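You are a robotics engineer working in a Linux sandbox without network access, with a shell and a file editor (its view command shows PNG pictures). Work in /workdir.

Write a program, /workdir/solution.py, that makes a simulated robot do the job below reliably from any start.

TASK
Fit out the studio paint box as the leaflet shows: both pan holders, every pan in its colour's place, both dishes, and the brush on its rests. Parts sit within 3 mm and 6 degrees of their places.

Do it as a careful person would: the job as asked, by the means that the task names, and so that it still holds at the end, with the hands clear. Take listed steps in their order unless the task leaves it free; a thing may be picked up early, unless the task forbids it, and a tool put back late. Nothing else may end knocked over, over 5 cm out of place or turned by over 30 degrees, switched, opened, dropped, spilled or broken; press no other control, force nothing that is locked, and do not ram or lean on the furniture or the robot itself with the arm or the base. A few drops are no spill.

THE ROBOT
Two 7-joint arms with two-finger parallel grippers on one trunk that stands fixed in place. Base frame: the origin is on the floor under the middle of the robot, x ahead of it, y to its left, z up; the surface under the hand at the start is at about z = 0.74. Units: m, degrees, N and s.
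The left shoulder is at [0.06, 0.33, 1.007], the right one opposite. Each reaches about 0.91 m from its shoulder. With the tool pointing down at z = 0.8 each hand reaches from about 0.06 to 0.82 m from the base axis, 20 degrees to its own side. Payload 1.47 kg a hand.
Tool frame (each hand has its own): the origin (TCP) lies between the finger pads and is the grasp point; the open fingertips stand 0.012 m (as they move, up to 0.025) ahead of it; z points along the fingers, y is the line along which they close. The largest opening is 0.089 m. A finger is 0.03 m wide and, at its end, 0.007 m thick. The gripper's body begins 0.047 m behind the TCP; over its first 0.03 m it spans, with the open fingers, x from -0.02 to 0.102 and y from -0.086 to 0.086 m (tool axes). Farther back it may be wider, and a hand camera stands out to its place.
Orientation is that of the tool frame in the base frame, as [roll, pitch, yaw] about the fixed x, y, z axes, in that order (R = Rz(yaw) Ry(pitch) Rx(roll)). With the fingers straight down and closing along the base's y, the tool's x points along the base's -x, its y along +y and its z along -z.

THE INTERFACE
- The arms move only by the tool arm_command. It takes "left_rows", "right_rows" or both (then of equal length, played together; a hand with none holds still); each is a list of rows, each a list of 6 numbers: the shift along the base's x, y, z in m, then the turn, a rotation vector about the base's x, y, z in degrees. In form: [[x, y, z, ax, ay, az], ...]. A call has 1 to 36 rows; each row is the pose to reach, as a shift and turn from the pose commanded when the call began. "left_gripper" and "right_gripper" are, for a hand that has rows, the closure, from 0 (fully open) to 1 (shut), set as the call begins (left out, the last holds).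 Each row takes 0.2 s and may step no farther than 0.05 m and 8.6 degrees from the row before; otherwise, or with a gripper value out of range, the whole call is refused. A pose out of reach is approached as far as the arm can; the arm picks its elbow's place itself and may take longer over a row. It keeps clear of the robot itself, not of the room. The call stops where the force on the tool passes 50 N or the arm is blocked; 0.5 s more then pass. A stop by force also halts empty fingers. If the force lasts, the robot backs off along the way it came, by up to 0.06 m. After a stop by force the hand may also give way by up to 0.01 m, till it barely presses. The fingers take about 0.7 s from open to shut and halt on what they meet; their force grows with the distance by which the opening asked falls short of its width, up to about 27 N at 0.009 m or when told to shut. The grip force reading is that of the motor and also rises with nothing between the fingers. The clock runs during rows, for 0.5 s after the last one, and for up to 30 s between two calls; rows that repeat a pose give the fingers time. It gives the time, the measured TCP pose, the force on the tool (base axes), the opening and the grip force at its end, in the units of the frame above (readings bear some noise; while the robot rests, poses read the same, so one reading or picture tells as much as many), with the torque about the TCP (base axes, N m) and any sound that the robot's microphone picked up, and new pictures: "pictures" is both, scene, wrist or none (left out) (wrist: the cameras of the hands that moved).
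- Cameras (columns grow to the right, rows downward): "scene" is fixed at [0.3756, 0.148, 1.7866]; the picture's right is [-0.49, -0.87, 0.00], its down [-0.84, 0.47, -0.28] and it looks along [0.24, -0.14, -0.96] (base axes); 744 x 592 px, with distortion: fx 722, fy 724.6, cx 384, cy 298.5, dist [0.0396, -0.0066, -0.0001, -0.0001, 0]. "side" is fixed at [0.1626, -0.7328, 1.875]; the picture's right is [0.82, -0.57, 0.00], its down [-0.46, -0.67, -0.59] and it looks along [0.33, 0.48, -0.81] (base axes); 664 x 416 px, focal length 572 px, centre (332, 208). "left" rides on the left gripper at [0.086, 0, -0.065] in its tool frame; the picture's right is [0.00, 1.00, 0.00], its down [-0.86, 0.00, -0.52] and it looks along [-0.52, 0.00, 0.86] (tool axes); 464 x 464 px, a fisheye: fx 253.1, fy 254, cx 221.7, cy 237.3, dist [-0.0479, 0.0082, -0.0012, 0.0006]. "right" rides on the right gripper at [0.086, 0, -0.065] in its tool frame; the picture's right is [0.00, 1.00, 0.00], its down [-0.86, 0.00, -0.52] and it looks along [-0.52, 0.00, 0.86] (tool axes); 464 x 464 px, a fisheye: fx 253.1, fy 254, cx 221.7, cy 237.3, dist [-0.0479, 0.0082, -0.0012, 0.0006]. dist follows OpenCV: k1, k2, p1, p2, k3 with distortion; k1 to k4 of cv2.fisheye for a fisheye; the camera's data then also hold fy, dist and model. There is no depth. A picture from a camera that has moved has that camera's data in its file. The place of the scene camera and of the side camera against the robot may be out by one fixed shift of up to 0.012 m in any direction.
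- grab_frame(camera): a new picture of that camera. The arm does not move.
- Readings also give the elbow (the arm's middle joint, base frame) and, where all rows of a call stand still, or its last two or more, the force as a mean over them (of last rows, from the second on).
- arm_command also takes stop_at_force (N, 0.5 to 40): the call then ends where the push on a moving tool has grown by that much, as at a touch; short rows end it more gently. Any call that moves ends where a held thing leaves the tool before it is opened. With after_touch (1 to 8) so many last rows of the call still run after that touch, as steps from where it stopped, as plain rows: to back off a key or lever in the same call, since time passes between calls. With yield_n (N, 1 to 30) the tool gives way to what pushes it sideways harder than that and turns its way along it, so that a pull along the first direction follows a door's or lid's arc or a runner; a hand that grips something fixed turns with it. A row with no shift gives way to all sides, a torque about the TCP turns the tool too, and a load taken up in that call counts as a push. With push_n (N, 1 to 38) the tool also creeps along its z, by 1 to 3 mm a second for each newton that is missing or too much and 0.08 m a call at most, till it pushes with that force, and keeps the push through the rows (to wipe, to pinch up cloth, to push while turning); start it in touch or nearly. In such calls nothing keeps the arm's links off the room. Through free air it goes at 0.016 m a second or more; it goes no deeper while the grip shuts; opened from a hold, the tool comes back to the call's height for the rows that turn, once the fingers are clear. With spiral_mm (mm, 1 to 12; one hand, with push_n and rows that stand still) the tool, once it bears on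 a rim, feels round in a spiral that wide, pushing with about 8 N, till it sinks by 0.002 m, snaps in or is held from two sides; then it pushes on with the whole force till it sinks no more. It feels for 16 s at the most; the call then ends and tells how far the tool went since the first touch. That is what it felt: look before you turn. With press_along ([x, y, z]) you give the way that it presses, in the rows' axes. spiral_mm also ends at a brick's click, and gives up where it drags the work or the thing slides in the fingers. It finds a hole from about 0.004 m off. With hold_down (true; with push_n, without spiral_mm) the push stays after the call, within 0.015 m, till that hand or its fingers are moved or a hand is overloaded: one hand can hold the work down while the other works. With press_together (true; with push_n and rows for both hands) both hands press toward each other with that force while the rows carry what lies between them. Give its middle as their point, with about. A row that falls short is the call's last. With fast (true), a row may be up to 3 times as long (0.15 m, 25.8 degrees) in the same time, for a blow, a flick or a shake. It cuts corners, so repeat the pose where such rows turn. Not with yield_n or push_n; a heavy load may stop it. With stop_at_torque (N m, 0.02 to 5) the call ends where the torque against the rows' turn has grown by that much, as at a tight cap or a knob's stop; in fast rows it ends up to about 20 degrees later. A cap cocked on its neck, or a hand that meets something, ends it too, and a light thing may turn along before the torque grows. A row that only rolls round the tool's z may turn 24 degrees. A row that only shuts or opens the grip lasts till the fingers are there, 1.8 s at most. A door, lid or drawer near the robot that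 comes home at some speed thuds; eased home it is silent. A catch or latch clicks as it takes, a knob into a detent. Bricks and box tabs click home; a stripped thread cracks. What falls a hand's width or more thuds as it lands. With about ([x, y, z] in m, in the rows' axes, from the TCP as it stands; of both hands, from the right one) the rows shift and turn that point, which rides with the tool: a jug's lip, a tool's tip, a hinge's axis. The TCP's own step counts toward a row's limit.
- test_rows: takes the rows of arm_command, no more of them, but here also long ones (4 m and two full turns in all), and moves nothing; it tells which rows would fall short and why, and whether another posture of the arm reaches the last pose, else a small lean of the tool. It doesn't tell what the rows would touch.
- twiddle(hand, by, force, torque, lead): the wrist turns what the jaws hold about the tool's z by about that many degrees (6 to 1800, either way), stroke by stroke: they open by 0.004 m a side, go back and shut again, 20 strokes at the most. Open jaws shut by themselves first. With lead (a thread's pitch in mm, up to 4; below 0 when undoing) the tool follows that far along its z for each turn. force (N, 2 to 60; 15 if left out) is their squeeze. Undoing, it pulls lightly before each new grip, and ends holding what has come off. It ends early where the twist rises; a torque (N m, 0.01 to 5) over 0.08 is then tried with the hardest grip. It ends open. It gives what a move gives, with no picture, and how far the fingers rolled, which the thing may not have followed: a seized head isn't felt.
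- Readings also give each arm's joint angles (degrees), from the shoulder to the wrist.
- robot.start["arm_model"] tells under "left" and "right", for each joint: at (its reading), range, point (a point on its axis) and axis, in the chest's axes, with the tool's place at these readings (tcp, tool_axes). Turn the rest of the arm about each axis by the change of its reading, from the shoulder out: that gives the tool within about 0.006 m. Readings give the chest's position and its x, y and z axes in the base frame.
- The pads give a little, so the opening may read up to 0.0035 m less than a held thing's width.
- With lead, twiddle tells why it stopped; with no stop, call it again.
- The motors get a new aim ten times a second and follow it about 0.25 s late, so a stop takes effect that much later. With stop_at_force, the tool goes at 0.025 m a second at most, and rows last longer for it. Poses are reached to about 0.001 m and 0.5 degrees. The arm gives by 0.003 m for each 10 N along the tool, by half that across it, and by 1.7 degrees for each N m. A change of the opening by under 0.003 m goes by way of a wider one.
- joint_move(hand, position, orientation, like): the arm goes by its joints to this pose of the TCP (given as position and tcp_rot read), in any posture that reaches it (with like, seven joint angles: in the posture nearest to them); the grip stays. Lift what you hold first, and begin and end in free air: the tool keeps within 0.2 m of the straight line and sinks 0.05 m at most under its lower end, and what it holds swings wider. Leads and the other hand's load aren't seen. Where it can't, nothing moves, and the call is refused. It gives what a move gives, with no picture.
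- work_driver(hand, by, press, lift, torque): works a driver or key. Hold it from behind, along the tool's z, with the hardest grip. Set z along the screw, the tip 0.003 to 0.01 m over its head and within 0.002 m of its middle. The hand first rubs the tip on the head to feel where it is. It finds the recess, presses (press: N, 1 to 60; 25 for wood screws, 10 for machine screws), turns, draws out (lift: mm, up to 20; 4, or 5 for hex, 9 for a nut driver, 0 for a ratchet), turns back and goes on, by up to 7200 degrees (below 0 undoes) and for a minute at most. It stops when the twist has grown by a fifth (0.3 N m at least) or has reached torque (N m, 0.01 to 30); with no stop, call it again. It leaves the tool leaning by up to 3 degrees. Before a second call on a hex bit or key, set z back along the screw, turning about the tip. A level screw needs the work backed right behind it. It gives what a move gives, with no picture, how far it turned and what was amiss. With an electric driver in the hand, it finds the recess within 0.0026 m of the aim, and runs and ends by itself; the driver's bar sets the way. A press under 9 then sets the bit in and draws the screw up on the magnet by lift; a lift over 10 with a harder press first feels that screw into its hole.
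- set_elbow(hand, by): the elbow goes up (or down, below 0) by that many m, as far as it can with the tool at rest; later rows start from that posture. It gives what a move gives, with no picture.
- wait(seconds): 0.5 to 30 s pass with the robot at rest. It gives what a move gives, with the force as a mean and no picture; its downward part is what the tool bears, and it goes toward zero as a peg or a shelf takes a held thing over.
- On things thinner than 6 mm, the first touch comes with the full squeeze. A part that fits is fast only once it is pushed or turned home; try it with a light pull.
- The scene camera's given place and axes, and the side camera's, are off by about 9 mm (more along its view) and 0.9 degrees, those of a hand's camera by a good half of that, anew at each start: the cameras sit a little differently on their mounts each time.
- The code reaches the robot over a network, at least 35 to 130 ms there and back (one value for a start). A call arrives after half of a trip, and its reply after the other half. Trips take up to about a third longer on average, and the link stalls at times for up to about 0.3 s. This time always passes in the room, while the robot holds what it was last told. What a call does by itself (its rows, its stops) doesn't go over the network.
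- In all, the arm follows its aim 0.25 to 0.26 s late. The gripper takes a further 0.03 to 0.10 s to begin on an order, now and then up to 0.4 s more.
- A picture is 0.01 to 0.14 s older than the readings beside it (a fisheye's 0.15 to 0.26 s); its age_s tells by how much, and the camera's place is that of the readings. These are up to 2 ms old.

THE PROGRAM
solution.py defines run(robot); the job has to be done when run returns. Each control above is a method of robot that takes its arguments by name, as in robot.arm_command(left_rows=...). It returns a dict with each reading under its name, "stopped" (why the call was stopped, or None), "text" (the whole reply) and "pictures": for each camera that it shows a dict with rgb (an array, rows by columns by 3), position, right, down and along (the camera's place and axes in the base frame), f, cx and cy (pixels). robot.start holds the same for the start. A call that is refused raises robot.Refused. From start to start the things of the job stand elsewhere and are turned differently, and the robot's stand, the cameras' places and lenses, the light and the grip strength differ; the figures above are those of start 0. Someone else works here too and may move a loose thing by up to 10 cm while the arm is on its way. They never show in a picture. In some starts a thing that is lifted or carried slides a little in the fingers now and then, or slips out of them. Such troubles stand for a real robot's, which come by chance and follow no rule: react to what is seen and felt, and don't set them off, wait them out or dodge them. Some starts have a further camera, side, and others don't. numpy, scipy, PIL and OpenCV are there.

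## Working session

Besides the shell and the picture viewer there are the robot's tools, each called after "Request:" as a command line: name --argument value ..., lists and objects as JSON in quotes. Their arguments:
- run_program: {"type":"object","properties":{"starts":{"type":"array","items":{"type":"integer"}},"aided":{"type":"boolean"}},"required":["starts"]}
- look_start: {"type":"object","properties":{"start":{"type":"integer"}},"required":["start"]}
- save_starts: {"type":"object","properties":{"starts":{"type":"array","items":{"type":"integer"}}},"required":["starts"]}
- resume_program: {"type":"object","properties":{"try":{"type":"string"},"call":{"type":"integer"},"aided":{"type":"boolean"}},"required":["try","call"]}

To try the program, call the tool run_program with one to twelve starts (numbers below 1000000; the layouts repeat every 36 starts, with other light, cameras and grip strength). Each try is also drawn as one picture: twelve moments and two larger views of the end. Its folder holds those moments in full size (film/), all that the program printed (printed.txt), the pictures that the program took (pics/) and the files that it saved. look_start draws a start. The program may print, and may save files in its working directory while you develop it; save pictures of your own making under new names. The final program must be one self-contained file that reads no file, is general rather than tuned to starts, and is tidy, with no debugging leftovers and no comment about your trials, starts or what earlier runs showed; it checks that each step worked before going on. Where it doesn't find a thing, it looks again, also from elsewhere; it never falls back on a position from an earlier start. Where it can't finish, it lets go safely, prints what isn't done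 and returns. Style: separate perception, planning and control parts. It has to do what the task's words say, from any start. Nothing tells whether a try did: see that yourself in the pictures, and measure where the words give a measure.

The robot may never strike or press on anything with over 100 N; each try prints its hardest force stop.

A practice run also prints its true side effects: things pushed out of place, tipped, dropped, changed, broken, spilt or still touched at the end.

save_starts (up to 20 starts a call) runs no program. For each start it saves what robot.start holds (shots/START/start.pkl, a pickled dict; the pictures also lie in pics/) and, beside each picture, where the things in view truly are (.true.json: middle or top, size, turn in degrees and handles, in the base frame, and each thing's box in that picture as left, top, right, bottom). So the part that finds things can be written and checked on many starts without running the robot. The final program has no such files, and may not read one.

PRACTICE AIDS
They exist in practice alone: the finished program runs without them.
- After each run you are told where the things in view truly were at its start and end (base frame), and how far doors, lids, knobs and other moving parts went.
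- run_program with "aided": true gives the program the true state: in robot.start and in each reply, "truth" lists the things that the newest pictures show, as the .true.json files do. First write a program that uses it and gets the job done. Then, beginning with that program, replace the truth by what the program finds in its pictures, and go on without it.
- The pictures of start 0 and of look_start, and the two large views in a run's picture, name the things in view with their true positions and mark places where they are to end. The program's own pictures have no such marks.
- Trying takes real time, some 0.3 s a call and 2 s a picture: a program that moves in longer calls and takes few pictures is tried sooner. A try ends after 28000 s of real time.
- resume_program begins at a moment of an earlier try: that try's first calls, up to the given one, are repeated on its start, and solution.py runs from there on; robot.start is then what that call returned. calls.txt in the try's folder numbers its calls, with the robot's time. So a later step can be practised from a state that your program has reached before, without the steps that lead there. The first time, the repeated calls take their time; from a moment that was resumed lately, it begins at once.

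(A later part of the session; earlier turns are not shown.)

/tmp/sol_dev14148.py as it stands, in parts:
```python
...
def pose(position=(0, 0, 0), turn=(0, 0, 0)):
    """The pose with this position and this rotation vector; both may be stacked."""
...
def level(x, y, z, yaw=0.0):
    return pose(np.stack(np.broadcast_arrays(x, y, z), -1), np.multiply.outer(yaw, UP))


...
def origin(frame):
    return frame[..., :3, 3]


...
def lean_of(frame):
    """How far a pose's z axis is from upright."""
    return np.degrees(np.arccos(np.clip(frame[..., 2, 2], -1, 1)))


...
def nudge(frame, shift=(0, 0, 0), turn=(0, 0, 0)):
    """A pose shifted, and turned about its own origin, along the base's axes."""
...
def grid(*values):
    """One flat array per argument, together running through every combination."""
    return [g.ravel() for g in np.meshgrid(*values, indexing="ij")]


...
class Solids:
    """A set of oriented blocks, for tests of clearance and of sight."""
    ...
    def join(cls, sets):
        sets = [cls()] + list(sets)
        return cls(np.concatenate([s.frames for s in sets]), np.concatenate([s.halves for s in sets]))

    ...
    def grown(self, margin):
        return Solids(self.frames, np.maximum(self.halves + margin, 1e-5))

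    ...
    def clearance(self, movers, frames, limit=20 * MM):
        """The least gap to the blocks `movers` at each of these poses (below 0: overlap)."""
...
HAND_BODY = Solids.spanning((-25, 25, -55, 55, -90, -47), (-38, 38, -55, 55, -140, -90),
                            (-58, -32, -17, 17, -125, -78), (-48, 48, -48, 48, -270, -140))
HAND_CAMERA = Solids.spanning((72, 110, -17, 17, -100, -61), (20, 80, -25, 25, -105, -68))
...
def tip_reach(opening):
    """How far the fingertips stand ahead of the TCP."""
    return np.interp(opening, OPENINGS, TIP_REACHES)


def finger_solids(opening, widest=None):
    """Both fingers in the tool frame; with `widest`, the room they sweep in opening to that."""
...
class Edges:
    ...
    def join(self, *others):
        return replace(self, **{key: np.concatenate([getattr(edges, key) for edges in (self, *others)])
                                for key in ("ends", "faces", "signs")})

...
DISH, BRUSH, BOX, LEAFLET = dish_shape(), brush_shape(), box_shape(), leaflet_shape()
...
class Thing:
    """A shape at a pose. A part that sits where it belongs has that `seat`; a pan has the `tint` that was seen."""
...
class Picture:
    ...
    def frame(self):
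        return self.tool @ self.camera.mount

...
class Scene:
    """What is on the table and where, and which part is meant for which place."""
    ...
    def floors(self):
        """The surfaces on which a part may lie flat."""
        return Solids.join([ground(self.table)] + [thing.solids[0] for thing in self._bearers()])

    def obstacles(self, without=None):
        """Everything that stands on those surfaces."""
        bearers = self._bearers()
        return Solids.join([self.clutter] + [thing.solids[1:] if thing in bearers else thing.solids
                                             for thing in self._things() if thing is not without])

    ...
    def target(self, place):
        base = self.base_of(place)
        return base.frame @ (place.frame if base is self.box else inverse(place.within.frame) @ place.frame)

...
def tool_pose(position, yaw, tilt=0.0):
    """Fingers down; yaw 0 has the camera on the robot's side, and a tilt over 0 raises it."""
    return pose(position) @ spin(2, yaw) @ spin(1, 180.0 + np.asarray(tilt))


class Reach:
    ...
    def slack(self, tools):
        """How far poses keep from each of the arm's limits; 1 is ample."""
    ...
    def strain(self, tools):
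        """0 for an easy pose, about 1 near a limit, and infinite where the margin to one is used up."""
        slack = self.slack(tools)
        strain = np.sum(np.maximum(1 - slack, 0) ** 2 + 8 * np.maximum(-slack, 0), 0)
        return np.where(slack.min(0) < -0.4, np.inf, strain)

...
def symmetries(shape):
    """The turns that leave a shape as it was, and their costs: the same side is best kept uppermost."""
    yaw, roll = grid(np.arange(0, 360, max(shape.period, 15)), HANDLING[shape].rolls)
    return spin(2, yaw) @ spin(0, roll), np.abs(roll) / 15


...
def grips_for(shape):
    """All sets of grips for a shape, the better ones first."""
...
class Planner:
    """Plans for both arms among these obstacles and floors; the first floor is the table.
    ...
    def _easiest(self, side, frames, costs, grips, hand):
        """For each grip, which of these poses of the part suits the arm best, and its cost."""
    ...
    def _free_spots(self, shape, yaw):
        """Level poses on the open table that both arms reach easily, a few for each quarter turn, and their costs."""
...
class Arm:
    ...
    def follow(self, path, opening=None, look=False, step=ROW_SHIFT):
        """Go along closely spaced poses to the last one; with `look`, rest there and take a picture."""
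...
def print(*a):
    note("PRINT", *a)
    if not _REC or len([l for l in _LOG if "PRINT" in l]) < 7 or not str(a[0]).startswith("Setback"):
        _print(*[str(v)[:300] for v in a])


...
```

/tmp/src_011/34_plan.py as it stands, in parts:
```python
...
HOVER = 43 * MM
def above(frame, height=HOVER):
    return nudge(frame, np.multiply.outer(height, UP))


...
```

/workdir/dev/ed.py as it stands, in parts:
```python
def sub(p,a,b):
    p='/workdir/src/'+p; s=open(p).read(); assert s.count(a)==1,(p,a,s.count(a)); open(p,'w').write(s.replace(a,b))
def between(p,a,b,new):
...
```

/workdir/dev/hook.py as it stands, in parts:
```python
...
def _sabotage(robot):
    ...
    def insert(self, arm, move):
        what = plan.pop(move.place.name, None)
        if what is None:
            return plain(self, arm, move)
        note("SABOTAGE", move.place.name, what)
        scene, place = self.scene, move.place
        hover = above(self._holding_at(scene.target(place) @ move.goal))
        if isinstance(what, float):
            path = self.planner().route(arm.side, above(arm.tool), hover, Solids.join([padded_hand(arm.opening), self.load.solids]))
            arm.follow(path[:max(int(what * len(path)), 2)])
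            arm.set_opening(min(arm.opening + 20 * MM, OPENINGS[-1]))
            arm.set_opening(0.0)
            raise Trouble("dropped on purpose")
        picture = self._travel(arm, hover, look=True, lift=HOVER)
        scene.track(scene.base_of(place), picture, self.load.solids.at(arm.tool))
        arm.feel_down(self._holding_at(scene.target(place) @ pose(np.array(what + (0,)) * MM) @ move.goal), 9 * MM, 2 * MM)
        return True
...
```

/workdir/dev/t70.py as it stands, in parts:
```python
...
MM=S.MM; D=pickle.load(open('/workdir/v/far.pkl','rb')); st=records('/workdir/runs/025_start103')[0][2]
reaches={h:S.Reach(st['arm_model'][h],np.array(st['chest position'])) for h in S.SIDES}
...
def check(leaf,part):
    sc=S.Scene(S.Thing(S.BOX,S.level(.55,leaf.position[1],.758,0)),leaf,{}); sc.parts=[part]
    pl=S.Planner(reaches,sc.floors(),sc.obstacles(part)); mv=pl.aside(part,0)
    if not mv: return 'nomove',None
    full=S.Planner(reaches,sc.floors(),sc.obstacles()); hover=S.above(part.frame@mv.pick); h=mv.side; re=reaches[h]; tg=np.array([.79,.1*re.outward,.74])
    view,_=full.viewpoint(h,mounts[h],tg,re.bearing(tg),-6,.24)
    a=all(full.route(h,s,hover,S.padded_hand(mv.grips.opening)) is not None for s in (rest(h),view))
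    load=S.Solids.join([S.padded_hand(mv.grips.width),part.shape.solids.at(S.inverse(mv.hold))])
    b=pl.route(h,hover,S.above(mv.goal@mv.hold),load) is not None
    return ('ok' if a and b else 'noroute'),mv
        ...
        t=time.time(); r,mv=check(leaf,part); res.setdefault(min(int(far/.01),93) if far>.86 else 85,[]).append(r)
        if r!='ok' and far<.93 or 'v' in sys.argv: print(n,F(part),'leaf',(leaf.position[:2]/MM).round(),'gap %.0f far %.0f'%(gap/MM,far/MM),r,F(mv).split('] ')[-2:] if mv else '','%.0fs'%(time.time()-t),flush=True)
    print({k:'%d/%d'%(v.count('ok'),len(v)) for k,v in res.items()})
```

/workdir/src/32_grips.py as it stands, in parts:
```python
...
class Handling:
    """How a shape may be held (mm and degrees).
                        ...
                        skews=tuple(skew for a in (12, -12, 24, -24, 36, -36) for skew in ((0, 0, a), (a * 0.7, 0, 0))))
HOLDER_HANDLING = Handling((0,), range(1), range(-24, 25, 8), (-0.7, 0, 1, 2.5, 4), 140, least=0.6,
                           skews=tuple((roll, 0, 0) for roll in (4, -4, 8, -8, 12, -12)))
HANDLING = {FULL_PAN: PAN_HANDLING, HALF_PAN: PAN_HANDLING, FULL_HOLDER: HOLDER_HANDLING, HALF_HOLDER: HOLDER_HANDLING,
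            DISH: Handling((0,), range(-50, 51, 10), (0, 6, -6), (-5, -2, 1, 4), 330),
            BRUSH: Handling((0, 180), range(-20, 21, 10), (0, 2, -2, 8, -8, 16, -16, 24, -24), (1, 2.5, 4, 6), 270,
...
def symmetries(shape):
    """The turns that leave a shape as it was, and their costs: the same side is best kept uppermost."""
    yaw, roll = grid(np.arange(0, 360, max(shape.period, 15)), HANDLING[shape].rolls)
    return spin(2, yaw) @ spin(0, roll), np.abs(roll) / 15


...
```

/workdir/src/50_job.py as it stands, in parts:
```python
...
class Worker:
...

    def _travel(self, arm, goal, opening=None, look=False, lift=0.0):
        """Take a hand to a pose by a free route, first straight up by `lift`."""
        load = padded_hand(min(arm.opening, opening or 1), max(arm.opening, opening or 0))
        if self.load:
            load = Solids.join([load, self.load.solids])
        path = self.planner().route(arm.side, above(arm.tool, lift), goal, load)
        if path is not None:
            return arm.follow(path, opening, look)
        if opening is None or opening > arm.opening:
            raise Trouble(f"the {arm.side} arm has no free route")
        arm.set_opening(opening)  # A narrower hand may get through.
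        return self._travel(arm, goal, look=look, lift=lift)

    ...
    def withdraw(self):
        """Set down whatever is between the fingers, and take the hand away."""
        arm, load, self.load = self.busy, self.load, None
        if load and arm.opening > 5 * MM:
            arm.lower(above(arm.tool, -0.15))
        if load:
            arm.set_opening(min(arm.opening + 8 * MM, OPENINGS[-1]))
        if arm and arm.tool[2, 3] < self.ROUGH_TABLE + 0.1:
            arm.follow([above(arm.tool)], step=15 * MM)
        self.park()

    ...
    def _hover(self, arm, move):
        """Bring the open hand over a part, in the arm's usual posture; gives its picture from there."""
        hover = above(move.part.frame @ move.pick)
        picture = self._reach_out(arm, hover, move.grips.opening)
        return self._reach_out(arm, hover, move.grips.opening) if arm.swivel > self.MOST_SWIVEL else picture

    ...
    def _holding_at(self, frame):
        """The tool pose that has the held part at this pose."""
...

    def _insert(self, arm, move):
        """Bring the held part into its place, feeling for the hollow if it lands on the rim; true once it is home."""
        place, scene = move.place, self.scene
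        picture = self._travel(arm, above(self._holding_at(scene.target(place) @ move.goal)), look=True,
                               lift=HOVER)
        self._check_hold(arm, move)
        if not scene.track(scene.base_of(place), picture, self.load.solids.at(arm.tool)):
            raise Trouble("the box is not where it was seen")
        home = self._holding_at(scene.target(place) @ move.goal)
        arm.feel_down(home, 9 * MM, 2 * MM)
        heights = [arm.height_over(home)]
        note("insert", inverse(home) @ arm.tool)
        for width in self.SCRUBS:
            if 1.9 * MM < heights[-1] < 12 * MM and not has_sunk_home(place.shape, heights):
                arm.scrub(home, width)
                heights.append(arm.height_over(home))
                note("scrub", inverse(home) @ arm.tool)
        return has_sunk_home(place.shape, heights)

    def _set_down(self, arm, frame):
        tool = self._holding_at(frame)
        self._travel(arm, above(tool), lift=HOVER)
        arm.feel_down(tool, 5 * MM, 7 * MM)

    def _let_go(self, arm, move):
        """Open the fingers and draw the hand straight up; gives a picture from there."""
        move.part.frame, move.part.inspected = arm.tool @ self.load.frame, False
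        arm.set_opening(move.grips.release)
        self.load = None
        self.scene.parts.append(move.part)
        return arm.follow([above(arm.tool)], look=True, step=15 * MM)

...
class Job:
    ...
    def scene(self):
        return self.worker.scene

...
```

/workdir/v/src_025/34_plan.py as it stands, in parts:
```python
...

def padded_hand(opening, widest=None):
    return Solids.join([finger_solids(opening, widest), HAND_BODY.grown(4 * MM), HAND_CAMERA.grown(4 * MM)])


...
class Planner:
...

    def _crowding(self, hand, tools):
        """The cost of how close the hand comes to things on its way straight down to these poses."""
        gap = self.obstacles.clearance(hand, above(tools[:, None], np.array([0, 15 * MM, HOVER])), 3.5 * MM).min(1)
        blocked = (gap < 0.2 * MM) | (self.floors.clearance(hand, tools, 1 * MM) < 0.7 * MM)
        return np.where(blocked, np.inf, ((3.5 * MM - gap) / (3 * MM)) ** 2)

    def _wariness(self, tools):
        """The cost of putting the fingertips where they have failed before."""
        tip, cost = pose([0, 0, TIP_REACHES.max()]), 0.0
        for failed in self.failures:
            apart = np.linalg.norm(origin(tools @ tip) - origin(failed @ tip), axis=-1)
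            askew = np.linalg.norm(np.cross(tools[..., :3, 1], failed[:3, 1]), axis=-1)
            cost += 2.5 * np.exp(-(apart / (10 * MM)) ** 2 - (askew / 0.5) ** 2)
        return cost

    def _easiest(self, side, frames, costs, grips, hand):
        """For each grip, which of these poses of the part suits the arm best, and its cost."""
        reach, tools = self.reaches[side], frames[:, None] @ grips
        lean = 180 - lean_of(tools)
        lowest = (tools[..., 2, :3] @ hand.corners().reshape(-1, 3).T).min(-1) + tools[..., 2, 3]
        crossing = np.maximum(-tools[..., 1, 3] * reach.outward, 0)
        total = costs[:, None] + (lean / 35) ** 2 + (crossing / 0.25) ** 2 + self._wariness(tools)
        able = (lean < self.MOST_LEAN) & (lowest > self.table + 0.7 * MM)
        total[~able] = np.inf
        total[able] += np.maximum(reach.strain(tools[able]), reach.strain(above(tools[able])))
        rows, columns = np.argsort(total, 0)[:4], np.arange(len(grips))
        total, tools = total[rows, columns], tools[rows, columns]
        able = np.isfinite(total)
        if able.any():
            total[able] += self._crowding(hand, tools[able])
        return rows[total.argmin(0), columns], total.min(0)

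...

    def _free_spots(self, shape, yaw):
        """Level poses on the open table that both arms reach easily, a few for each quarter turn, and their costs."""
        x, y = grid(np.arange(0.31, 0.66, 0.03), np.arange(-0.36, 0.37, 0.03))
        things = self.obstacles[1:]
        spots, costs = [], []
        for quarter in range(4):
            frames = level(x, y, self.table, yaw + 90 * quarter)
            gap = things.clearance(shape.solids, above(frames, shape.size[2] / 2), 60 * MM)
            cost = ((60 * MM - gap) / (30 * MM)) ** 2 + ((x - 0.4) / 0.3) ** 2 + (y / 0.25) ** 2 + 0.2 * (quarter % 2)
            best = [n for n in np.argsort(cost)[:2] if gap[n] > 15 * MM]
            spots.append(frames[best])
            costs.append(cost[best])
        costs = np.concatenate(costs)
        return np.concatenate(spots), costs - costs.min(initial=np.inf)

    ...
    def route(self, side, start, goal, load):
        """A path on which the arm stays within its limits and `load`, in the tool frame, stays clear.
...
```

```bash
cd /workdir/dev && python - <<'E'
from ed import *
sub('34_plan.py','''def padded_hand(opening, widest=None):
    return Solids.join([finger_solids(opening, widest), HAND_BODY.grown(4 * MM), HAND_CAMERA.grown(4 * MM)])
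''','''PADDED_BODY = Solids.join([HAND_BODY, HAND_CAMERA]).grown(4 * MM)


def padded_hand(opening, widest=None):
    return Solids.join([finger_solids(opening, widest), PADDED_BODY])
''')
between('34_plan.py','    def _crowding(self, hand, tools):','    def _wariness','''    def hover(self, tools):
        """Where the hand waits for these poses: straight above, or back along its fingers from under an overhang."""
        poses = np.array([tools, above(tools), nudge(tools, HOVER * tools[..., :3, 2] / tools[..., 2, 2:3])])
        here, upward, backward = self.obstacles.clearance(PADDED_BODY, poses, 3.5 * MM)
        return np.where((upward < np.minimum(here, backward) - 1 * MM)[..., None, None], poses[2], poses[1])

    def _crowding(self, reach, hand, tools):
        """The cost of how close the hand comes to things on its straight way to these poses from its hover."""
        hovers = self.hover(tools)
        ways = nudge(tools, np.multiply.outer([0, 0.35, 0.7, 1], origin(hovers) - origin(tools)))
        gap = self.obstacles.clearance(hand, ways, 3.5 * MM).min(0)
        blocked = (gap < 0.2 * MM) | (self.floors.clearance(hand, tools, 1 * MM) < 0.7 * MM)
        return np.where(blocked | np.isinf(reach.strain(hovers)), np.inf, ((3.5 * MM - gap) / (3 * MM)) ** 2)

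''')
sub('34_plan.py','self._crowding(hand, tools[able])','self._crowding(reach, hand, tools[able])')
sub('32_grips.py','range(-50, 51, 10), (0, 6, -6)','range(-50, 51, 5), (0, 6, -6)')
sub('32_grips.py','max(shape.period, 15)','max(shape.period, 6)')
between('50_job.py','    def _travel(self','        if path is not None:','''    def _travel(self, arm, goal, opening=None, look=False, lift=False):
        """Take a hand to a pose by a free route; with `lift` it first rises to its hover."""
        planner, load = self.planner(), padded_hand(min(arm.opening, opening or 1), max(arm.opening, opening or 0))
        if self.load:
            load = Solids.join([load, self.load.solids])
        path = planner.route(arm.side, planner.hover(arm.tool) if lift else arm.tool, goal, load)
''')
sub('50_job.py','''            arm.follow([above(arm.tool)], step=15 * MM)''','''            arm.follow([self.planner().hover(arm.tool)], step=15 * MM)''')
sub('50_job.py','hover = above(move.part.frame @ move.pick)','hover = self.planner().hover(move.part.frame @ move.pick)')
sub('50_job.py','''        picture = self._travel(arm, above(self._holding_at(scene.target(place) @ move.goal)), look=True,
                               lift=HOVER)''','''        picture = self._travel(arm, above(self._holding_at(scene.target(place) @ move.goal)), look=True, lift=True)''')
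sub('50_job.py','self._travel(arm, above(tool), lift=HOVER)','self._travel(arm, self.planner().hover(tool), lift=True)')
sub('50_job.py','return arm.follow([above(arm.tool)], look=True, step=15 * MM)','return arm.follow([self.planner().hover(arm.tool)], look=True, step=15 * MM)')
sub('50_job.py','Open the fingers and draw the hand straight up; gives','Open the fingers and draw the hand back to its hover; gives')
E
sed -i 's/look=True, lift=HOVER/look=True, lift=True/' hook.py
sed -i 's/hover=S.above(part.frame@mv.pick); h=mv.side/hover=full.hover(part.frame@mv.pick); h=mv.side/' t70.py
sed -i "s/if r!='ok' and far<.93 or 'v' in sys.argv:/if r!='ok' and far<.93 or 'v' in sys.argv and far>.878:/" t70.py
cd ..; (timeout 570 python dev/t70.py dish v > /tmp/a.txt 2>&1 &  timeout 570 python dev/t70.py pan > /tmp/b.txt 2>&1; wait); cat /tmp/a.txt /tmp/b.txt | sed 's/ l0 q0.90//g; s/\[.right <[^>]*>//; s/-> aside[^,]*,//' | cut -c1-170
```

```text
64 hard of 7934 moves
1 <dish 887.0,-203.0,751.0 y149> leaf [780.  51.] gap 15 far 875 nomove  0s
26 <dish 889.4,-463.3,751.0 y128> leaf [780. -50.] gap 50 far 878 ok   'w54/68 lean35 cost3.34 tip[-6. -0. -1.]'] 0s
5 <dish 904.0,-309.9,751.0 y111> leaf [780.  -9.] gap 50 far 882 ok   'w54/68 lean35 cost3.66 tip[ 0. -0. -1.]'] 0s
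1 <dish 904.4,-312.2,751.0 y175> leaf [780.  51.] gap 50 far 882 ok   'w54/68 lean35 cost3.68 tip[ 0. -0. -1.]'] 0s
2 <dish 904.8,-358.9,751.0 y132> leaf [ 780. -104.] gap 16 far 883 nomove  0s
23 <dish 905.8,-366.7,751.0 y97> leaf [ 780. -100.] gap 28 far 884 nomove  0s
26 <dish 907.0,-330.3,751.0 y126> leaf [780. -50.] gap 42 far 885 noroute   'w54/68 lean35 cost3.95 tip[ 0. -0. -1.]'] 0s
16 <dish 903.8,-420.4,751.0 y138> leaf [ 830. -100.] gap 50 far 886 ok   'w54/68 lean35 cost4.00 tip[-0.  0.  2.]'] 0s
1 <dish 912.7,-342.9,751.0 y49> leaf [780.  51.] gap 44 far 890 ok   'w54/68 lean35 cost4.67 tip[ 0. -0.  5.]'] 0s
16 <dish 900.5,-475.3,751.0 y44> leaf [ 830. -100.] gap 50 far 890 ok   'w54/68 lean35 cost4.69 tip[ 0. -0.  5.]'] 0s
23 <dish 906.2,-441.3,751.0 y97> leaf [ 780. -100.] gap 50 far 891 ok   'w54/68 lean35 cost4.80 tip[ 0. -0.  5.]'] 0s
2 <dish 914.4,-379.7,751.0 y57> leaf [ 780. -104.] gap 37 far 893 noroute   'w54/68 lean40 cost5.91 tip[-6. -0. -1.]'] 0s
31 <dish 917.8,-339.0,751.0 y7> leaf [780.  -0.] gap 39 far 895 ok   'w54/68 lean35 cost5.27 tip[ 6. -0.  5.]'] 0s
26 <dish 910.4,-447.3,751.0 y33> leaf [780. -50.] gap 47 far 896 ok   'w54/68 lean35 cost5.52 tip[ 6. -0.  5.]'] 0s
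5 <dish 916.0,-264.4,751.0 y52> leaf [780.  -9.] gap 17 far 896 nomove  0s
31 <dish 915.2,-252.3,751.0 y143> leaf [780.  -0.] gap 14 far 896 nomove  0s
23 <dish 921.2,-395.5,751.0 y102> leaf [ 780. -100.] gap 36 far 901 ok   'w54/68 lean40 cost6.85 tip[ 0. -0.  5.]'] 0s
1 <dish 927.7,-318.6,751.0 y8> leaf [780.  51.] gap 29 far 905 ok   'w54/68 lean40 cost7.73 tip[ 6. -0.  5.]'] 0s
16 <dish 928.1,-406.4,751.0 y138> leaf [ 830. -100.] gap 50 far 908 ok   'w54/68 lean40 cost8.89 tip[ 6. -0.  5.]'] 0s
26 <dish 931.4,-369.1,751.0 y65> leaf [780. -50.] gap 26 far 909 ok   'w54/68 lean40 cost9.44 tip[ 6. -0.  5.]'] 0s
23 <dish 928.0,-421.6,751.0 y58> leaf [ 780. -100.] gap 30 far 909 ok   'w54/68 lean40 cost9.79 tip[ 6. -0.  5.]'] 0s
16 <dish 925.1,-461.3,751.0 y138> leaf [ 830. -100.] gap 50 far 912 ok   'w54/68 lean40 cost11.23 tip[ 6. -0.  5.]'] 0s
31 <dish 944.4,-300.2,751.0 y101> leaf [780.  -0.] gap 13 far 921 nomove  0s
26 <dish 938.4,-438.3,751.0 y77> leaf [780. -50.] gap 19 far 921 nomove  0s
26 <dish 942.1,-444.2,751.0 y101> leaf [780. -50.] gap 15 far 925 nomove  0s
16 <dish 958.4,-386.4,751.0 y164> leaf [ 830. -100.] gap 47 far 936 nomove  0s
16 <dish 960.8,-370.7,751.0 y39> leaf [ 830. -100.] gap 32 far 937 nomove  0s
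{85: '22/22', 86: '5/5', 87: '4/5', 88: '3/6', 89: '5/8', 90: '5/5', 91: '1/1', 92: '0/3', 93: '0/2'}
376 hard of 7934 moves
32 <half pan 900.9,-308.3,745.0 y70> leaf [780. -63.] gap 24 far 881 nomove  4s
26 <half pan 912.5,-297.4,745.0 y169> leaf [780. -50.] gap 26 far 892 nomove  4s
28 <full pan 932.7,265.7,745.0 y13> leaf [780.   0.] gap 38 far 913 noroute ['left <full pan 932.7,265.7,745.0 y13>  'w30/49 lean48 cost12.31 tip[-9.   0.   1.5]'] 2s
34 <half pan 938.2,-341.0,745.0 y141> leaf [830. -81.] gap 37 far 916 nomove  4s
15 <full pan 932.4,203.5,745.0 y50> leaf [780. -50.] gap 26 far 920 nomove  4s
20 <half pan 930.3,-176.0,745.0 y167> leaf [780.  63.] gap 17 far 922 nomove  4s
13 <full pan 945.9,312.7,745.0 y86> leaf [830. -30.] gap 50 far 924 nomove  4s
26 <full pan 944.3,224.0,745.0 y4> leaf [780. -50.] gap 30 far 928 nomove  4s
{85: '196/196', 86: '25/25', 87: '21/21', 88: '20/21', 89: '16/17', 90: '12/12', 91: '6/9', 92: '0/3', 93: '0/10'}
```

```bash
cd /workdir && cat > dev/t72.py <<'E'
from t70 import *
leaf=S.Thing(S.LEAFLET,S.level(.78,0,.74,-90)); re=reaches['right']; part=S.Thing(S.DISH,S.level(.918,-.252,.751,0),.9)
sc=S.Scene(S.Thing(S.BOX,S.level(.55,0,.758,0)),leaf,{}); sc.parts=[part]; pl=S.Planner(reaches,sc.floors(),sc.obstacles(part))
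turns,tc=S.symmetries(S.DISH); spots,c=pl._free_spots(S.DISH,0); goals=S.above(spots,12.2*MM); print([F(s) for s in spots])
for g in S.grips_for(S.DISH):
    hand=S.padded_hand(g.width,g.opening)
    a,ca=pl._easiest('right',part.frame@turns,tc,g.picks,hand); b,cb=pl._easiest('right',goals,c,g.holds,S.padded_hand(g.width,g.release))
    lean=np.round(180-S.lean_of(g.picks))*np.sign(g.picks[:,2,0])
    print(g.opening,[(int(l),int(np.isfinite(ca[lean==l]).sum()),int(np.isfinite(cb[lean==l]).sum())) for l in np.unique(lean) if abs(l)>30])
for lean in (45,50):
  for d in (18,22,26,30):
    T=S.pose(part.position)@S.tool_pose([0,0,0],180+d,lean)@S.pose([6*MM,0,1*MM-S.tip_reach(.054)]); H=pl.hover(T)
    print(lean,d,F(T),((S.origin(H)-S.origin(T))/MM).round(),re.slack(np.array([T,S.above(T),H]))[[0,2]].round(1).tolist(),(pl.obstacles.clearance(S.padded_hand(.054,.06),S.nudge(T,np.multiply.outer([0,.35,.7,1],S.origin(H)-S.origin(T))))/MM).round(1))
E
python dev/t72.py | cut -c1-250
```

```text
['[340.0 0.0 740.0|0.0 0.0 0.0]', '[340.0 -30.0 740.0|0.0 0.0 0.0]', '[340.0 0.0 740.0|0.0 0.0 90.0]', '[340.0 -30.0 740.0|0.0 0.0 90.0]', '[340.0 0.0 740.0|0.0 0.0 180.0]', '[340.0 -30.0 740.0|0.0 0.0 180.0]', '[340.0 0.0 740.0|-0.0 -0.0 -90.0]', '[
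0.068 [(-50, 0, 0), (-45, 0, 0), (-40, 0, 5), (-35, 0, 9), (35, 0, 9), (40, 0, 8), (45, 0, 0), (50, 0, 0)]
0.06 [(-50, 0, 0), (-45, 0, 0), (-40, 0, 5), (-35, 0, 9), (35, 0, 9), (40, 0, 8), (45, 0, 0), (50, 0, 0)]
45 18 [907.9 -255.3 770.1|-158.3 -25.1 -65.6] [-41. -13.  43.] [[0.0, 0.4, 3.1], [0.2, 0.3, -0.3]] [ -1.9  -6.7 -16.    1.5]
45 22 [908.2 -256.0 770.1|-156.1 -30.3 -64.6] [-40. -16.  43.] [[-0.1, 0.2, 2.7], [0.5, 0.6, 0.1]] [  1.9  -9.9 -11.9   5.5]
45 26 [908.5 -256.6 770.1|-153.7 -35.5 -63.7] [-39. -19.  43.] [[-0.3, 0.0, 2.3], [0.9, 1.0, 0.5]] [  6.3 -11.   -7.5   9.9]
45 30 [908.8 -257.3 770.1|-151.2 -40.5 -62.6] [ 0.  0. 43.] [[-0.6, -0.3, -0.3], [1.4, 1.4, 1.4]] [  3.9  -3.7 -10.6 -14.7]
50 18 [906.4 -255.8 769.1|-154.7 -24.5 -72.1] [-49. -16.  43.] [[0.6, 1.1, 4.3], [-0.2, -0.2, -2.2]] [ 0.7 -9.7 -8.4  4.8]
50 22 [906.7 -256.6 769.1|-152.4 -29.6 -71.1] [-48. -19.  43.] [[0.4, 0.8, 3.8], [0.1, 0.2, -2.3]] [  5.4 -12.8  -4.2  10.6]
50 26 [907.0 -257.4 769.1|-150.0 -34.6 -69.9] [-46. -22.  43.] [[0.1, 0.5, 3.2], [0.5, 0.5, 0.3]] [ 6.2 -9.2  0.3 16.6]
50 30 [907.4 -258.1 769.1|-147.5 -39.5 -68.8] [ 0.  0. 43.] [[-0.2, 0.2, 0.2], [0.9, 0.9, 0.9]] [  3.5  -3.7 -10.7 -13.2]
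```

```bash
cd /workdir/dev && python - <<'E'
from ed import *
sub('32_grips.py','DISH: Handling((0,), range(-50, 51, 5), (0, 6, -6), (-5, -2, 1, 4), 330),','''DISH: Handling((0,), range(-50, 51, 5), (0, 6, -6), (-5, -2, 1, 4), 330, skews=ROLLED),''')
sub('32_grips.py','''HOLDER_HANDLING = Handling((0,), range(1), range(-24, 25, 8), (-0.7, 0, 1, 2.5, 4), 140, least=0.6,
                           skews=tuple((roll, 0, 0) for roll in (4, -4, 8, -8, 12, -12)))
''','''ROLLED = tuple((roll, 0, 0) for roll in (4, -4, 8, -8, 12, -12))
HOLDER_HANDLING = Handling((0,), range(1), range(-24, 25, 8), (-0.7, 0, 1, 2.5, 4), 140, least=0.6, skews=ROLLED)
''')
between('34_plan.py','    def _free_spots','            best = [n for','''    def _free_spots(self, shape, yaw):
        """Level poses on the open table that both arms reach easily, a few for each heading, and their costs."""
        x, y = grid(np.arange(0.31, 0.66, 0.03), np.arange(-0.36, 0.37, 0.03))
        things = self.obstacles[1:]
        spots, costs = [], []
        for turn in range(0, 360, 30 if shape is DISH else 90):
            frames = level(x, y, self.table, yaw + turn)
            gap = things.clearance(shape.solids, above(frames, shape.size[2] / 2), 60 * MM)
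            cost = ((60 * MM - gap) / (30 * MM)) ** 2 + ((x - 0.4) / 0.3) ** 2 + (y / 0.25) ** 2 + turn % 180 / 450
''')
E
sed -i 's/^if __name__==.__main__.:/if "flat" in sys.argv: S.Planner.hover=lambda self,t:S.above(t)\nif __name__=="__main__":/' t70.py
cd ..; (timeout 570 python dev/t70.py dish v > /tmp/a.txt 2>&1 &  timeout 570 python dev/t70.py dish v flat > /tmp/b.txt 2>&1; wait); cat /tmp/a.txt /tmp/b.txt | sed 's/ l0 q0.90//g; s/\[.right <[^>]*>//; s/-> aside[^,]*,//' | cut -c1-170 | grep -v "far 9[23]"
```

```text
64 hard of 7934 moves
26 <dish 889.4,-463.3,751.0 y128> leaf [780. -50.] gap 50 far 878 ok   'w54/68 lean35 cost3.34 tip[-6. -0. -1.]'] 1s
5 <dish 904.0,-309.9,751.0 y111> leaf [780.  -9.] gap 50 far 882 ok   'w54/68 lean35 cost3.66 tip[ 0. -0. -1.]'] 1s
1 <dish 904.4,-312.2,751.0 y175> leaf [780.  51.] gap 50 far 882 ok   'w54/68 lean35 cost3.68 tip[ 0. -0. -1.]'] 1s
2 <dish 904.8,-358.9,751.0 y132> leaf [ 780. -104.] gap 16 far 883 nomove  1s
23 <dish 905.8,-366.7,751.0 y97> leaf [ 780. -100.] gap 28 far 884 ok   'w54/63 lean50 cost14.78 tip[-6.  0.  5.]'] 1s
26 <dish 907.0,-330.3,751.0 y126> leaf [780. -50.] gap 42 far 885 noroute   'w54/68 lean35 cost3.95 tip[ 0. -0. -1.]'] 1s
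16 <dish 903.8,-420.4,751.0 y138> leaf [ 830. -100.] gap 50 far 886 ok   'w54/68 lean35 cost4.00 tip[-0.  0.  2.]'] 1s
1 <dish 912.7,-342.9,751.0 y49> leaf [780.  51.] gap 44 far 890 ok   'w54/68 lean35 cost4.67 tip[ 0. -0.  5.]'] 1s
16 <dish 900.5,-475.3,751.0 y44> leaf [ 830. -100.] gap 50 far 890 ok   'w54/68 lean35 cost4.69 tip[ 0. -0.  5.]'] 1s
23 <dish 906.2,-441.3,751.0 y97> leaf [ 780. -100.] gap 50 far 891 ok   'w54/68 lean35 cost4.80 tip[ 0. -0.  5.]'] 1s
2 <dish 914.4,-379.7,751.0 y57> leaf [ 780. -104.] gap 37 far 893 noroute   'w54/68 lean40 cost5.91 tip[-6. -0. -1.]'] 1s
31 <dish 917.8,-339.0,751.0 y7> leaf [780.  -0.] gap 39 far 895 ok   'w54/68 lean35 cost5.27 tip[ 6. -0.  5.]'] 1s
26 <dish 910.4,-447.3,751.0 y33> leaf [780. -50.] gap 47 far 896 ok   'w54/68 lean35 cost5.52 tip[ 6. -0.  5.]'] 1s
5 <dish 916.0,-264.4,751.0 y52> leaf [780.  -9.] gap 17 far 896 nomove  1s
31 <dish 915.2,-252.3,751.0 y143> leaf [780.  -0.] gap 14 far 896 nomove  1s
23 <dish 921.2,-395.5,751.0 y102> leaf [ 780. -100.] gap 36 far 901 ok   'w54/68 lean40 cost6.85 tip[ 0. -0.  5.]'] 1s
1 <dish 927.7,-318.6,751.0 y8> leaf [780.  51.] gap 29 far 905 ok   'w54/68 lean40 cost7.73 tip[ 6. -0.  5.]'] 1s
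16 <dish 928.1,-406.4,751.0 y138> leaf [ 830. -100.] gap 50 far 908 ok   'w54/68 lean40 cost8.89 tip[ 6. -0.  5.]'] 1s
26 <dish 931.4,-369.1,751.0 y65> leaf [780. -50.] gap 26 far 909 ok   'w54/68 lean40 cost9.44 tip[ 6. -0.  5.]'] 1s
23 <dish 928.0,-421.6,751.0 y58> leaf [ 780. -100.] gap 30 far 909 ok   'w54/68 lean40 cost9.79 tip[ 6. -0.  5.]'] 1s
16 <dish 925.1,-461.3,751.0 y138> leaf [ 830. -100.] gap 50 far 912 ok   'w54/68 lean40 cost11.23 tip[ 6. -0.  5.]'] 1s
{85: '22/22', 86: '5/5', 87: '5/5', 88: '4/6', 89: '5/8', 90: '5/5', 91: '1/1', 92: '2/3', 93: '0/2'}
64 hard of 7934 moves
26 <dish 889.4,-463.3,751.0 y128> leaf [780. -50.] gap 50 far 878 ok   'w54/68 lean35 cost3.34 tip[-6. -0. -1.]'] 1s
5 <dish 904.0,-309.9,751.0 y111> leaf [780.  -9.] gap 50 far 882 ok   'w54/68 lean35 cost3.66 tip[ 0. -0. -1.]'] 1s
1 <dish 904.4,-312.2,751.0 y175> leaf [780.  51.] gap 50 far 882 ok   'w54/68 lean35 cost3.68 tip[ 0. -0. -1.]'] 1s
2 <dish 904.8,-358.9,751.0 y132> leaf [ 780. -104.] gap 16 far 883 nomove  1s
23 <dish 905.8,-366.7,751.0 y97> leaf [ 780. -100.] gap 28 far 884 ok   'w54/63 lean50 cost14.78 tip[-6.  0.  5.]'] 1s
26 <dish 907.0,-330.3,751.0 y126> leaf [780. -50.] gap 42 far 885 noroute   'w54/68 lean35 cost3.95 tip[ 0. -0. -1.]'] 1s
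16 <dish 903.8,-420.4,751.0 y138> leaf [ 830. -100.] gap 50 far 886 ok   'w54/68 lean35 cost4.00 tip[-0.  0.  2.]'] 1s
1 <dish 912.7,-342.9,751.0 y49> leaf [780.  51.] gap 44 far 890 ok   'w54/68 lean35 cost4.67 tip[ 0. -0.  5.]'] 1s
16 <dish 900.5,-475.3,751.0 y44> leaf [ 830. -100.] gap 50 far 890 ok   'w54/68 lean35 cost4.69 tip[ 0. -0.  5.]'] 1s
23 <dish 906.2,-441.3,751.0 y97> leaf [ 780. -100.] gap 50 far 891 ok   'w54/68 lean35 cost4.80 tip[ 0. -0.  5.]'] 1s
2 <dish 914.4,-379.7,751.0 y57> leaf [ 780. -104.] gap 37 far 893 noroute   'w54/68 lean40 cost5.91 tip[-6. -0. -1.]'] 1s
31 <dish 917.8,-339.0,751.0 y7> leaf [780.  -0.] gap 39 far 895 ok   'w54/68 lean35 cost5.27 tip[ 6. -0.  5.]'] 1s
26 <dish 910.4,-447.3,751.0 y33> leaf [780. -50.] gap 47 far 896 ok   'w54/68 lean35 cost5.52 tip[ 6. -0.  5.]'] 1s
5 <dish 916.0,-264.4,751.0 y52> leaf [780.  -9.] gap 17 far 896 nomove  1s
31 <dish 915.2,-252.3,751.0 y143> leaf [780.  -0.] gap 14 far 896 nomove  1s
23 <dish 921.2,-395.5,751.0 y102> leaf [ 780. -100.] gap 36 far 901 ok   'w54/68 lean40 cost6.85 tip[ 0. -0.  5.]'] 1s
1 <dish 927.7,-318.6,751.0 y8> leaf [780.  51.] gap 29 far 905 ok   'w54/68 lean40 cost7.73 tip[ 6. -0.  5.]'] 1s
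16 <dish 928.1,-406.4,751.0 y138> leaf [ 830. -100.] gap 50 far 908 ok   'w54/68 lean40 cost8.89 tip[ 6. -0.  5.]'] 1s
26 <dish 931.4,-369.1,751.0 y65> leaf [780. -50.] gap 26 far 909 ok   'w54/68 lean40 cost9.44 tip[ 6. -0.  5.]'] 1s
23 <dish 928.0,-421.6,751.0 y58> leaf [ 780. -100.] gap 30 far 909 ok   'w54/68 lean40 cost9.79 tip[ 6. -0.  5.]'] 1s
16 <dish 925.1,-461.3,751.0 y138> leaf [ 830. -100.] gap 50 far 912 ok   'w54/68 lean40 cost11.23 tip[ 6. -0.  5.]'] 1s
{85: '22/22', 86: '5/5', 87: '5/5', 88: '4/6', 89: '5/8', 90: '5/5', 91: '1/1', 92: '2/3', 93: '0/2'}
```

```bash
cd /workdir && ls && wc -l src/*.py && diff -r src v/src_025 | head -300
```

```text
__pycache__
data
dev
pics
runs
shots
solution.py
src
start0
v
   210 src/00_head.py
    34 src/10_hand.py
   243 src/12_shapes.py
    89 src/20_camera.py
   223 src/22_fit.py
   212 src/24_find.py
   160 src/26_pans.py
   304 src/28_scene.py
    92 src/30_reach.py
    85 src/32_grips.py
   210 src/34_plan.py
   115 src/40_control.py
   383 src/50_job.py
  2360 total
diff -r src/32_grips.py v/src_025/32_grips.py
26,27c26,27
< ROLLED = tuple((roll, 0, 0) for roll in (4, -4, 8, -8, 12, -12))
< HOLDER_HANDLING = Handling((0,), range(1), range(-24, 25, 8), (-0.7, 0, 1, 2.5, 4), 140, least=0.6, skews=ROLLED)
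---
> HOLDER_HANDLING = Handling((0,), range(1), range(-24, 25, 8), (-0.7, 0, 1, 2.5, 4), 140, least=0.6,
>                            skews=tuple((roll, 0, 0) for roll in (4, -4, 8, -8, 12, -12)))
29c29
<             DISH: Handling((0,), range(-50, 51, 5), (0, 6, -6), (-5, -2, 1, 4), 330, skews=ROLLED),
---
>             DISH: Handling((0,), range(-30, 31, 10), range(1), (-5, -2, 1), 330),
36c36
<     yaw, roll = grid(np.arange(0, 360, max(shape.period, 6)), HANDLING[shape].rolls)
---
>     yaw, roll = grid(np.arange(0, 360, max(shape.period, 15)), HANDLING[shape].rolls)
diff -r src/34_plan.py v/src_025/34_plan.py
5,7d4
< PADDED_BODY = Solids.join([HAND_BODY, HAND_CAMERA]).grown(4 * MM)
< 
< 
9c6
<     return Solids.join([finger_solids(opening, widest), PADDED_BODY])
---
>     return Solids.join([finger_solids(opening, widest), HAND_BODY.grown(4 * MM), HAND_CAMERA.grown(4 * MM)])
48,58c45,47
<     def hover(self, tools):
<         """Where the hand waits for these poses: straight above, or back along its fingers from under an overhang."""
<         poses = np.array([tools, above(tools), nudge(tools, HOVER * tools[..., :3, 2] / tools[..., 2, 2:3])])
<         here, upward, backward = self.obstacles.clearance(PADDED_BODY, poses, 3.5 * MM)
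<         return np.where((upward < np.minimum(here, backward) - 1 * MM)[..., None, None], poses[2], poses[1])
< 
<     def _crowding(self, reach, hand, tools):
<         """The cost of how close the hand comes to things on its straight way to these poses from its hover."""
<         hovers = self.hover(tools)
<         ways = nudge(tools, np.multiply.outer([0, 0.35, 0.7, 1], origin(hovers) - origin(tools)))
<         gap = self.obstacles.clearance(hand, ways, 3.5 * MM).min(0)
---
>     def _crowding(self, hand, tools):
>         """The cost of how close the hand comes to things on its way straight down to these poses."""
>         gap = self.obstacles.clearance(hand, above(tools[:, None], np.array([0, 15 * MM, HOVER])), 3.5 * MM).min(1)
60c49
<         return np.where(blocked | np.isinf(reach.strain(hovers)), np.inf, ((3.5 * MM - gap) / (3 * MM)) ** 2)
---
>         return np.where(blocked, np.inf, ((3.5 * MM - gap) / (3 * MM)) ** 2)
85c74
<             total[able] += self._crowding(reach, hand, tools[able])
---
>             total[able] += self._crowding(hand, tools[able])
125c114
<         """Level poses on the open table that both arms reach easily, a few for each heading, and their costs."""
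---
>         """Level poses on the open table that both arms reach easily, a few for each quarter turn, and their costs."""
129,130c118,119
<         for turn in range(0, 360, 30 if shape is DISH else 90):
<             frames = level(x, y, self.table, yaw + turn)
---
>         for quarter in range(4):
>             frames = level(x, y, self.table, yaw + 90 * quarter)
132c121
<             cost = ((60 * MM - gap) / (30 * MM)) ** 2 + ((x - 0.4) / 0.3) ** 2 + (y / 0.25) ** 2 + turn % 180 / 450
---
>             cost = ((60 * MM - gap) / (30 * MM)) ** 2 + ((x - 0.4) / 0.3) ** 2 + (y / 0.25) ** 2 + 0.2 * (quarter % 2)
diff -r src/50_job.py v/src_025/50_job.py
34,36c34,36
<     def _travel(self, arm, goal, opening=None, look=False, lift=False):
<         """Take a hand to a pose by a free route; with `lift` it first rises to its hover."""
<         planner, load = self.planner(), padded_hand(min(arm.opening, opening or 1), max(arm.opening, opening or 0))
---
>     def _travel(self, arm, goal, opening=None, look=False, lift=0.0):
>         """Take a hand to a pose by a free route, first straight up by `lift`."""
>         load = padded_hand(min(arm.opening, opening or 1), max(arm.opening, opening or 0))
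39c39
<         path = planner.route(arm.side, planner.hover(arm.tool) if lift else arm.tool, goal, load)
---
>         path = self.planner().route(arm.side, above(arm.tool, lift), goal, load)
75c75
<             arm.follow([self.planner().hover(arm.tool)], step=15 * MM)
---
>             arm.follow([above(arm.tool)], step=15 * MM)
178c178
<         hover = self.planner().hover(move.part.frame @ move.pick)
---
>         hover = above(move.part.frame @ move.pick)
203c203,204
<         picture = self._travel(arm, above(self._holding_at(scene.target(place) @ move.goal)), look=True, lift=True)
---
>         picture = self._travel(arm, above(self._holding_at(scene.target(place) @ move.goal)), look=True,
>                                lift=HOVER)
220c221
<         self._travel(arm, self.planner().hover(tool), lift=True)
---
>         self._travel(arm, above(tool), lift=HOVER)
224c225
<         """Open the fingers and draw the hand back to its hover; gives a picture from there."""
---
>         """Open the fingers and draw the hand straight up; gives a picture from there."""
229c230
<         return arm.follow([self.planner().hover(arm.tool)], look=True, step=15 * MM)
---
>         return arm.follow([above(arm.tool)], look=True, step=15 * MM)
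Only in v/src_025: 99_plans.txt
```

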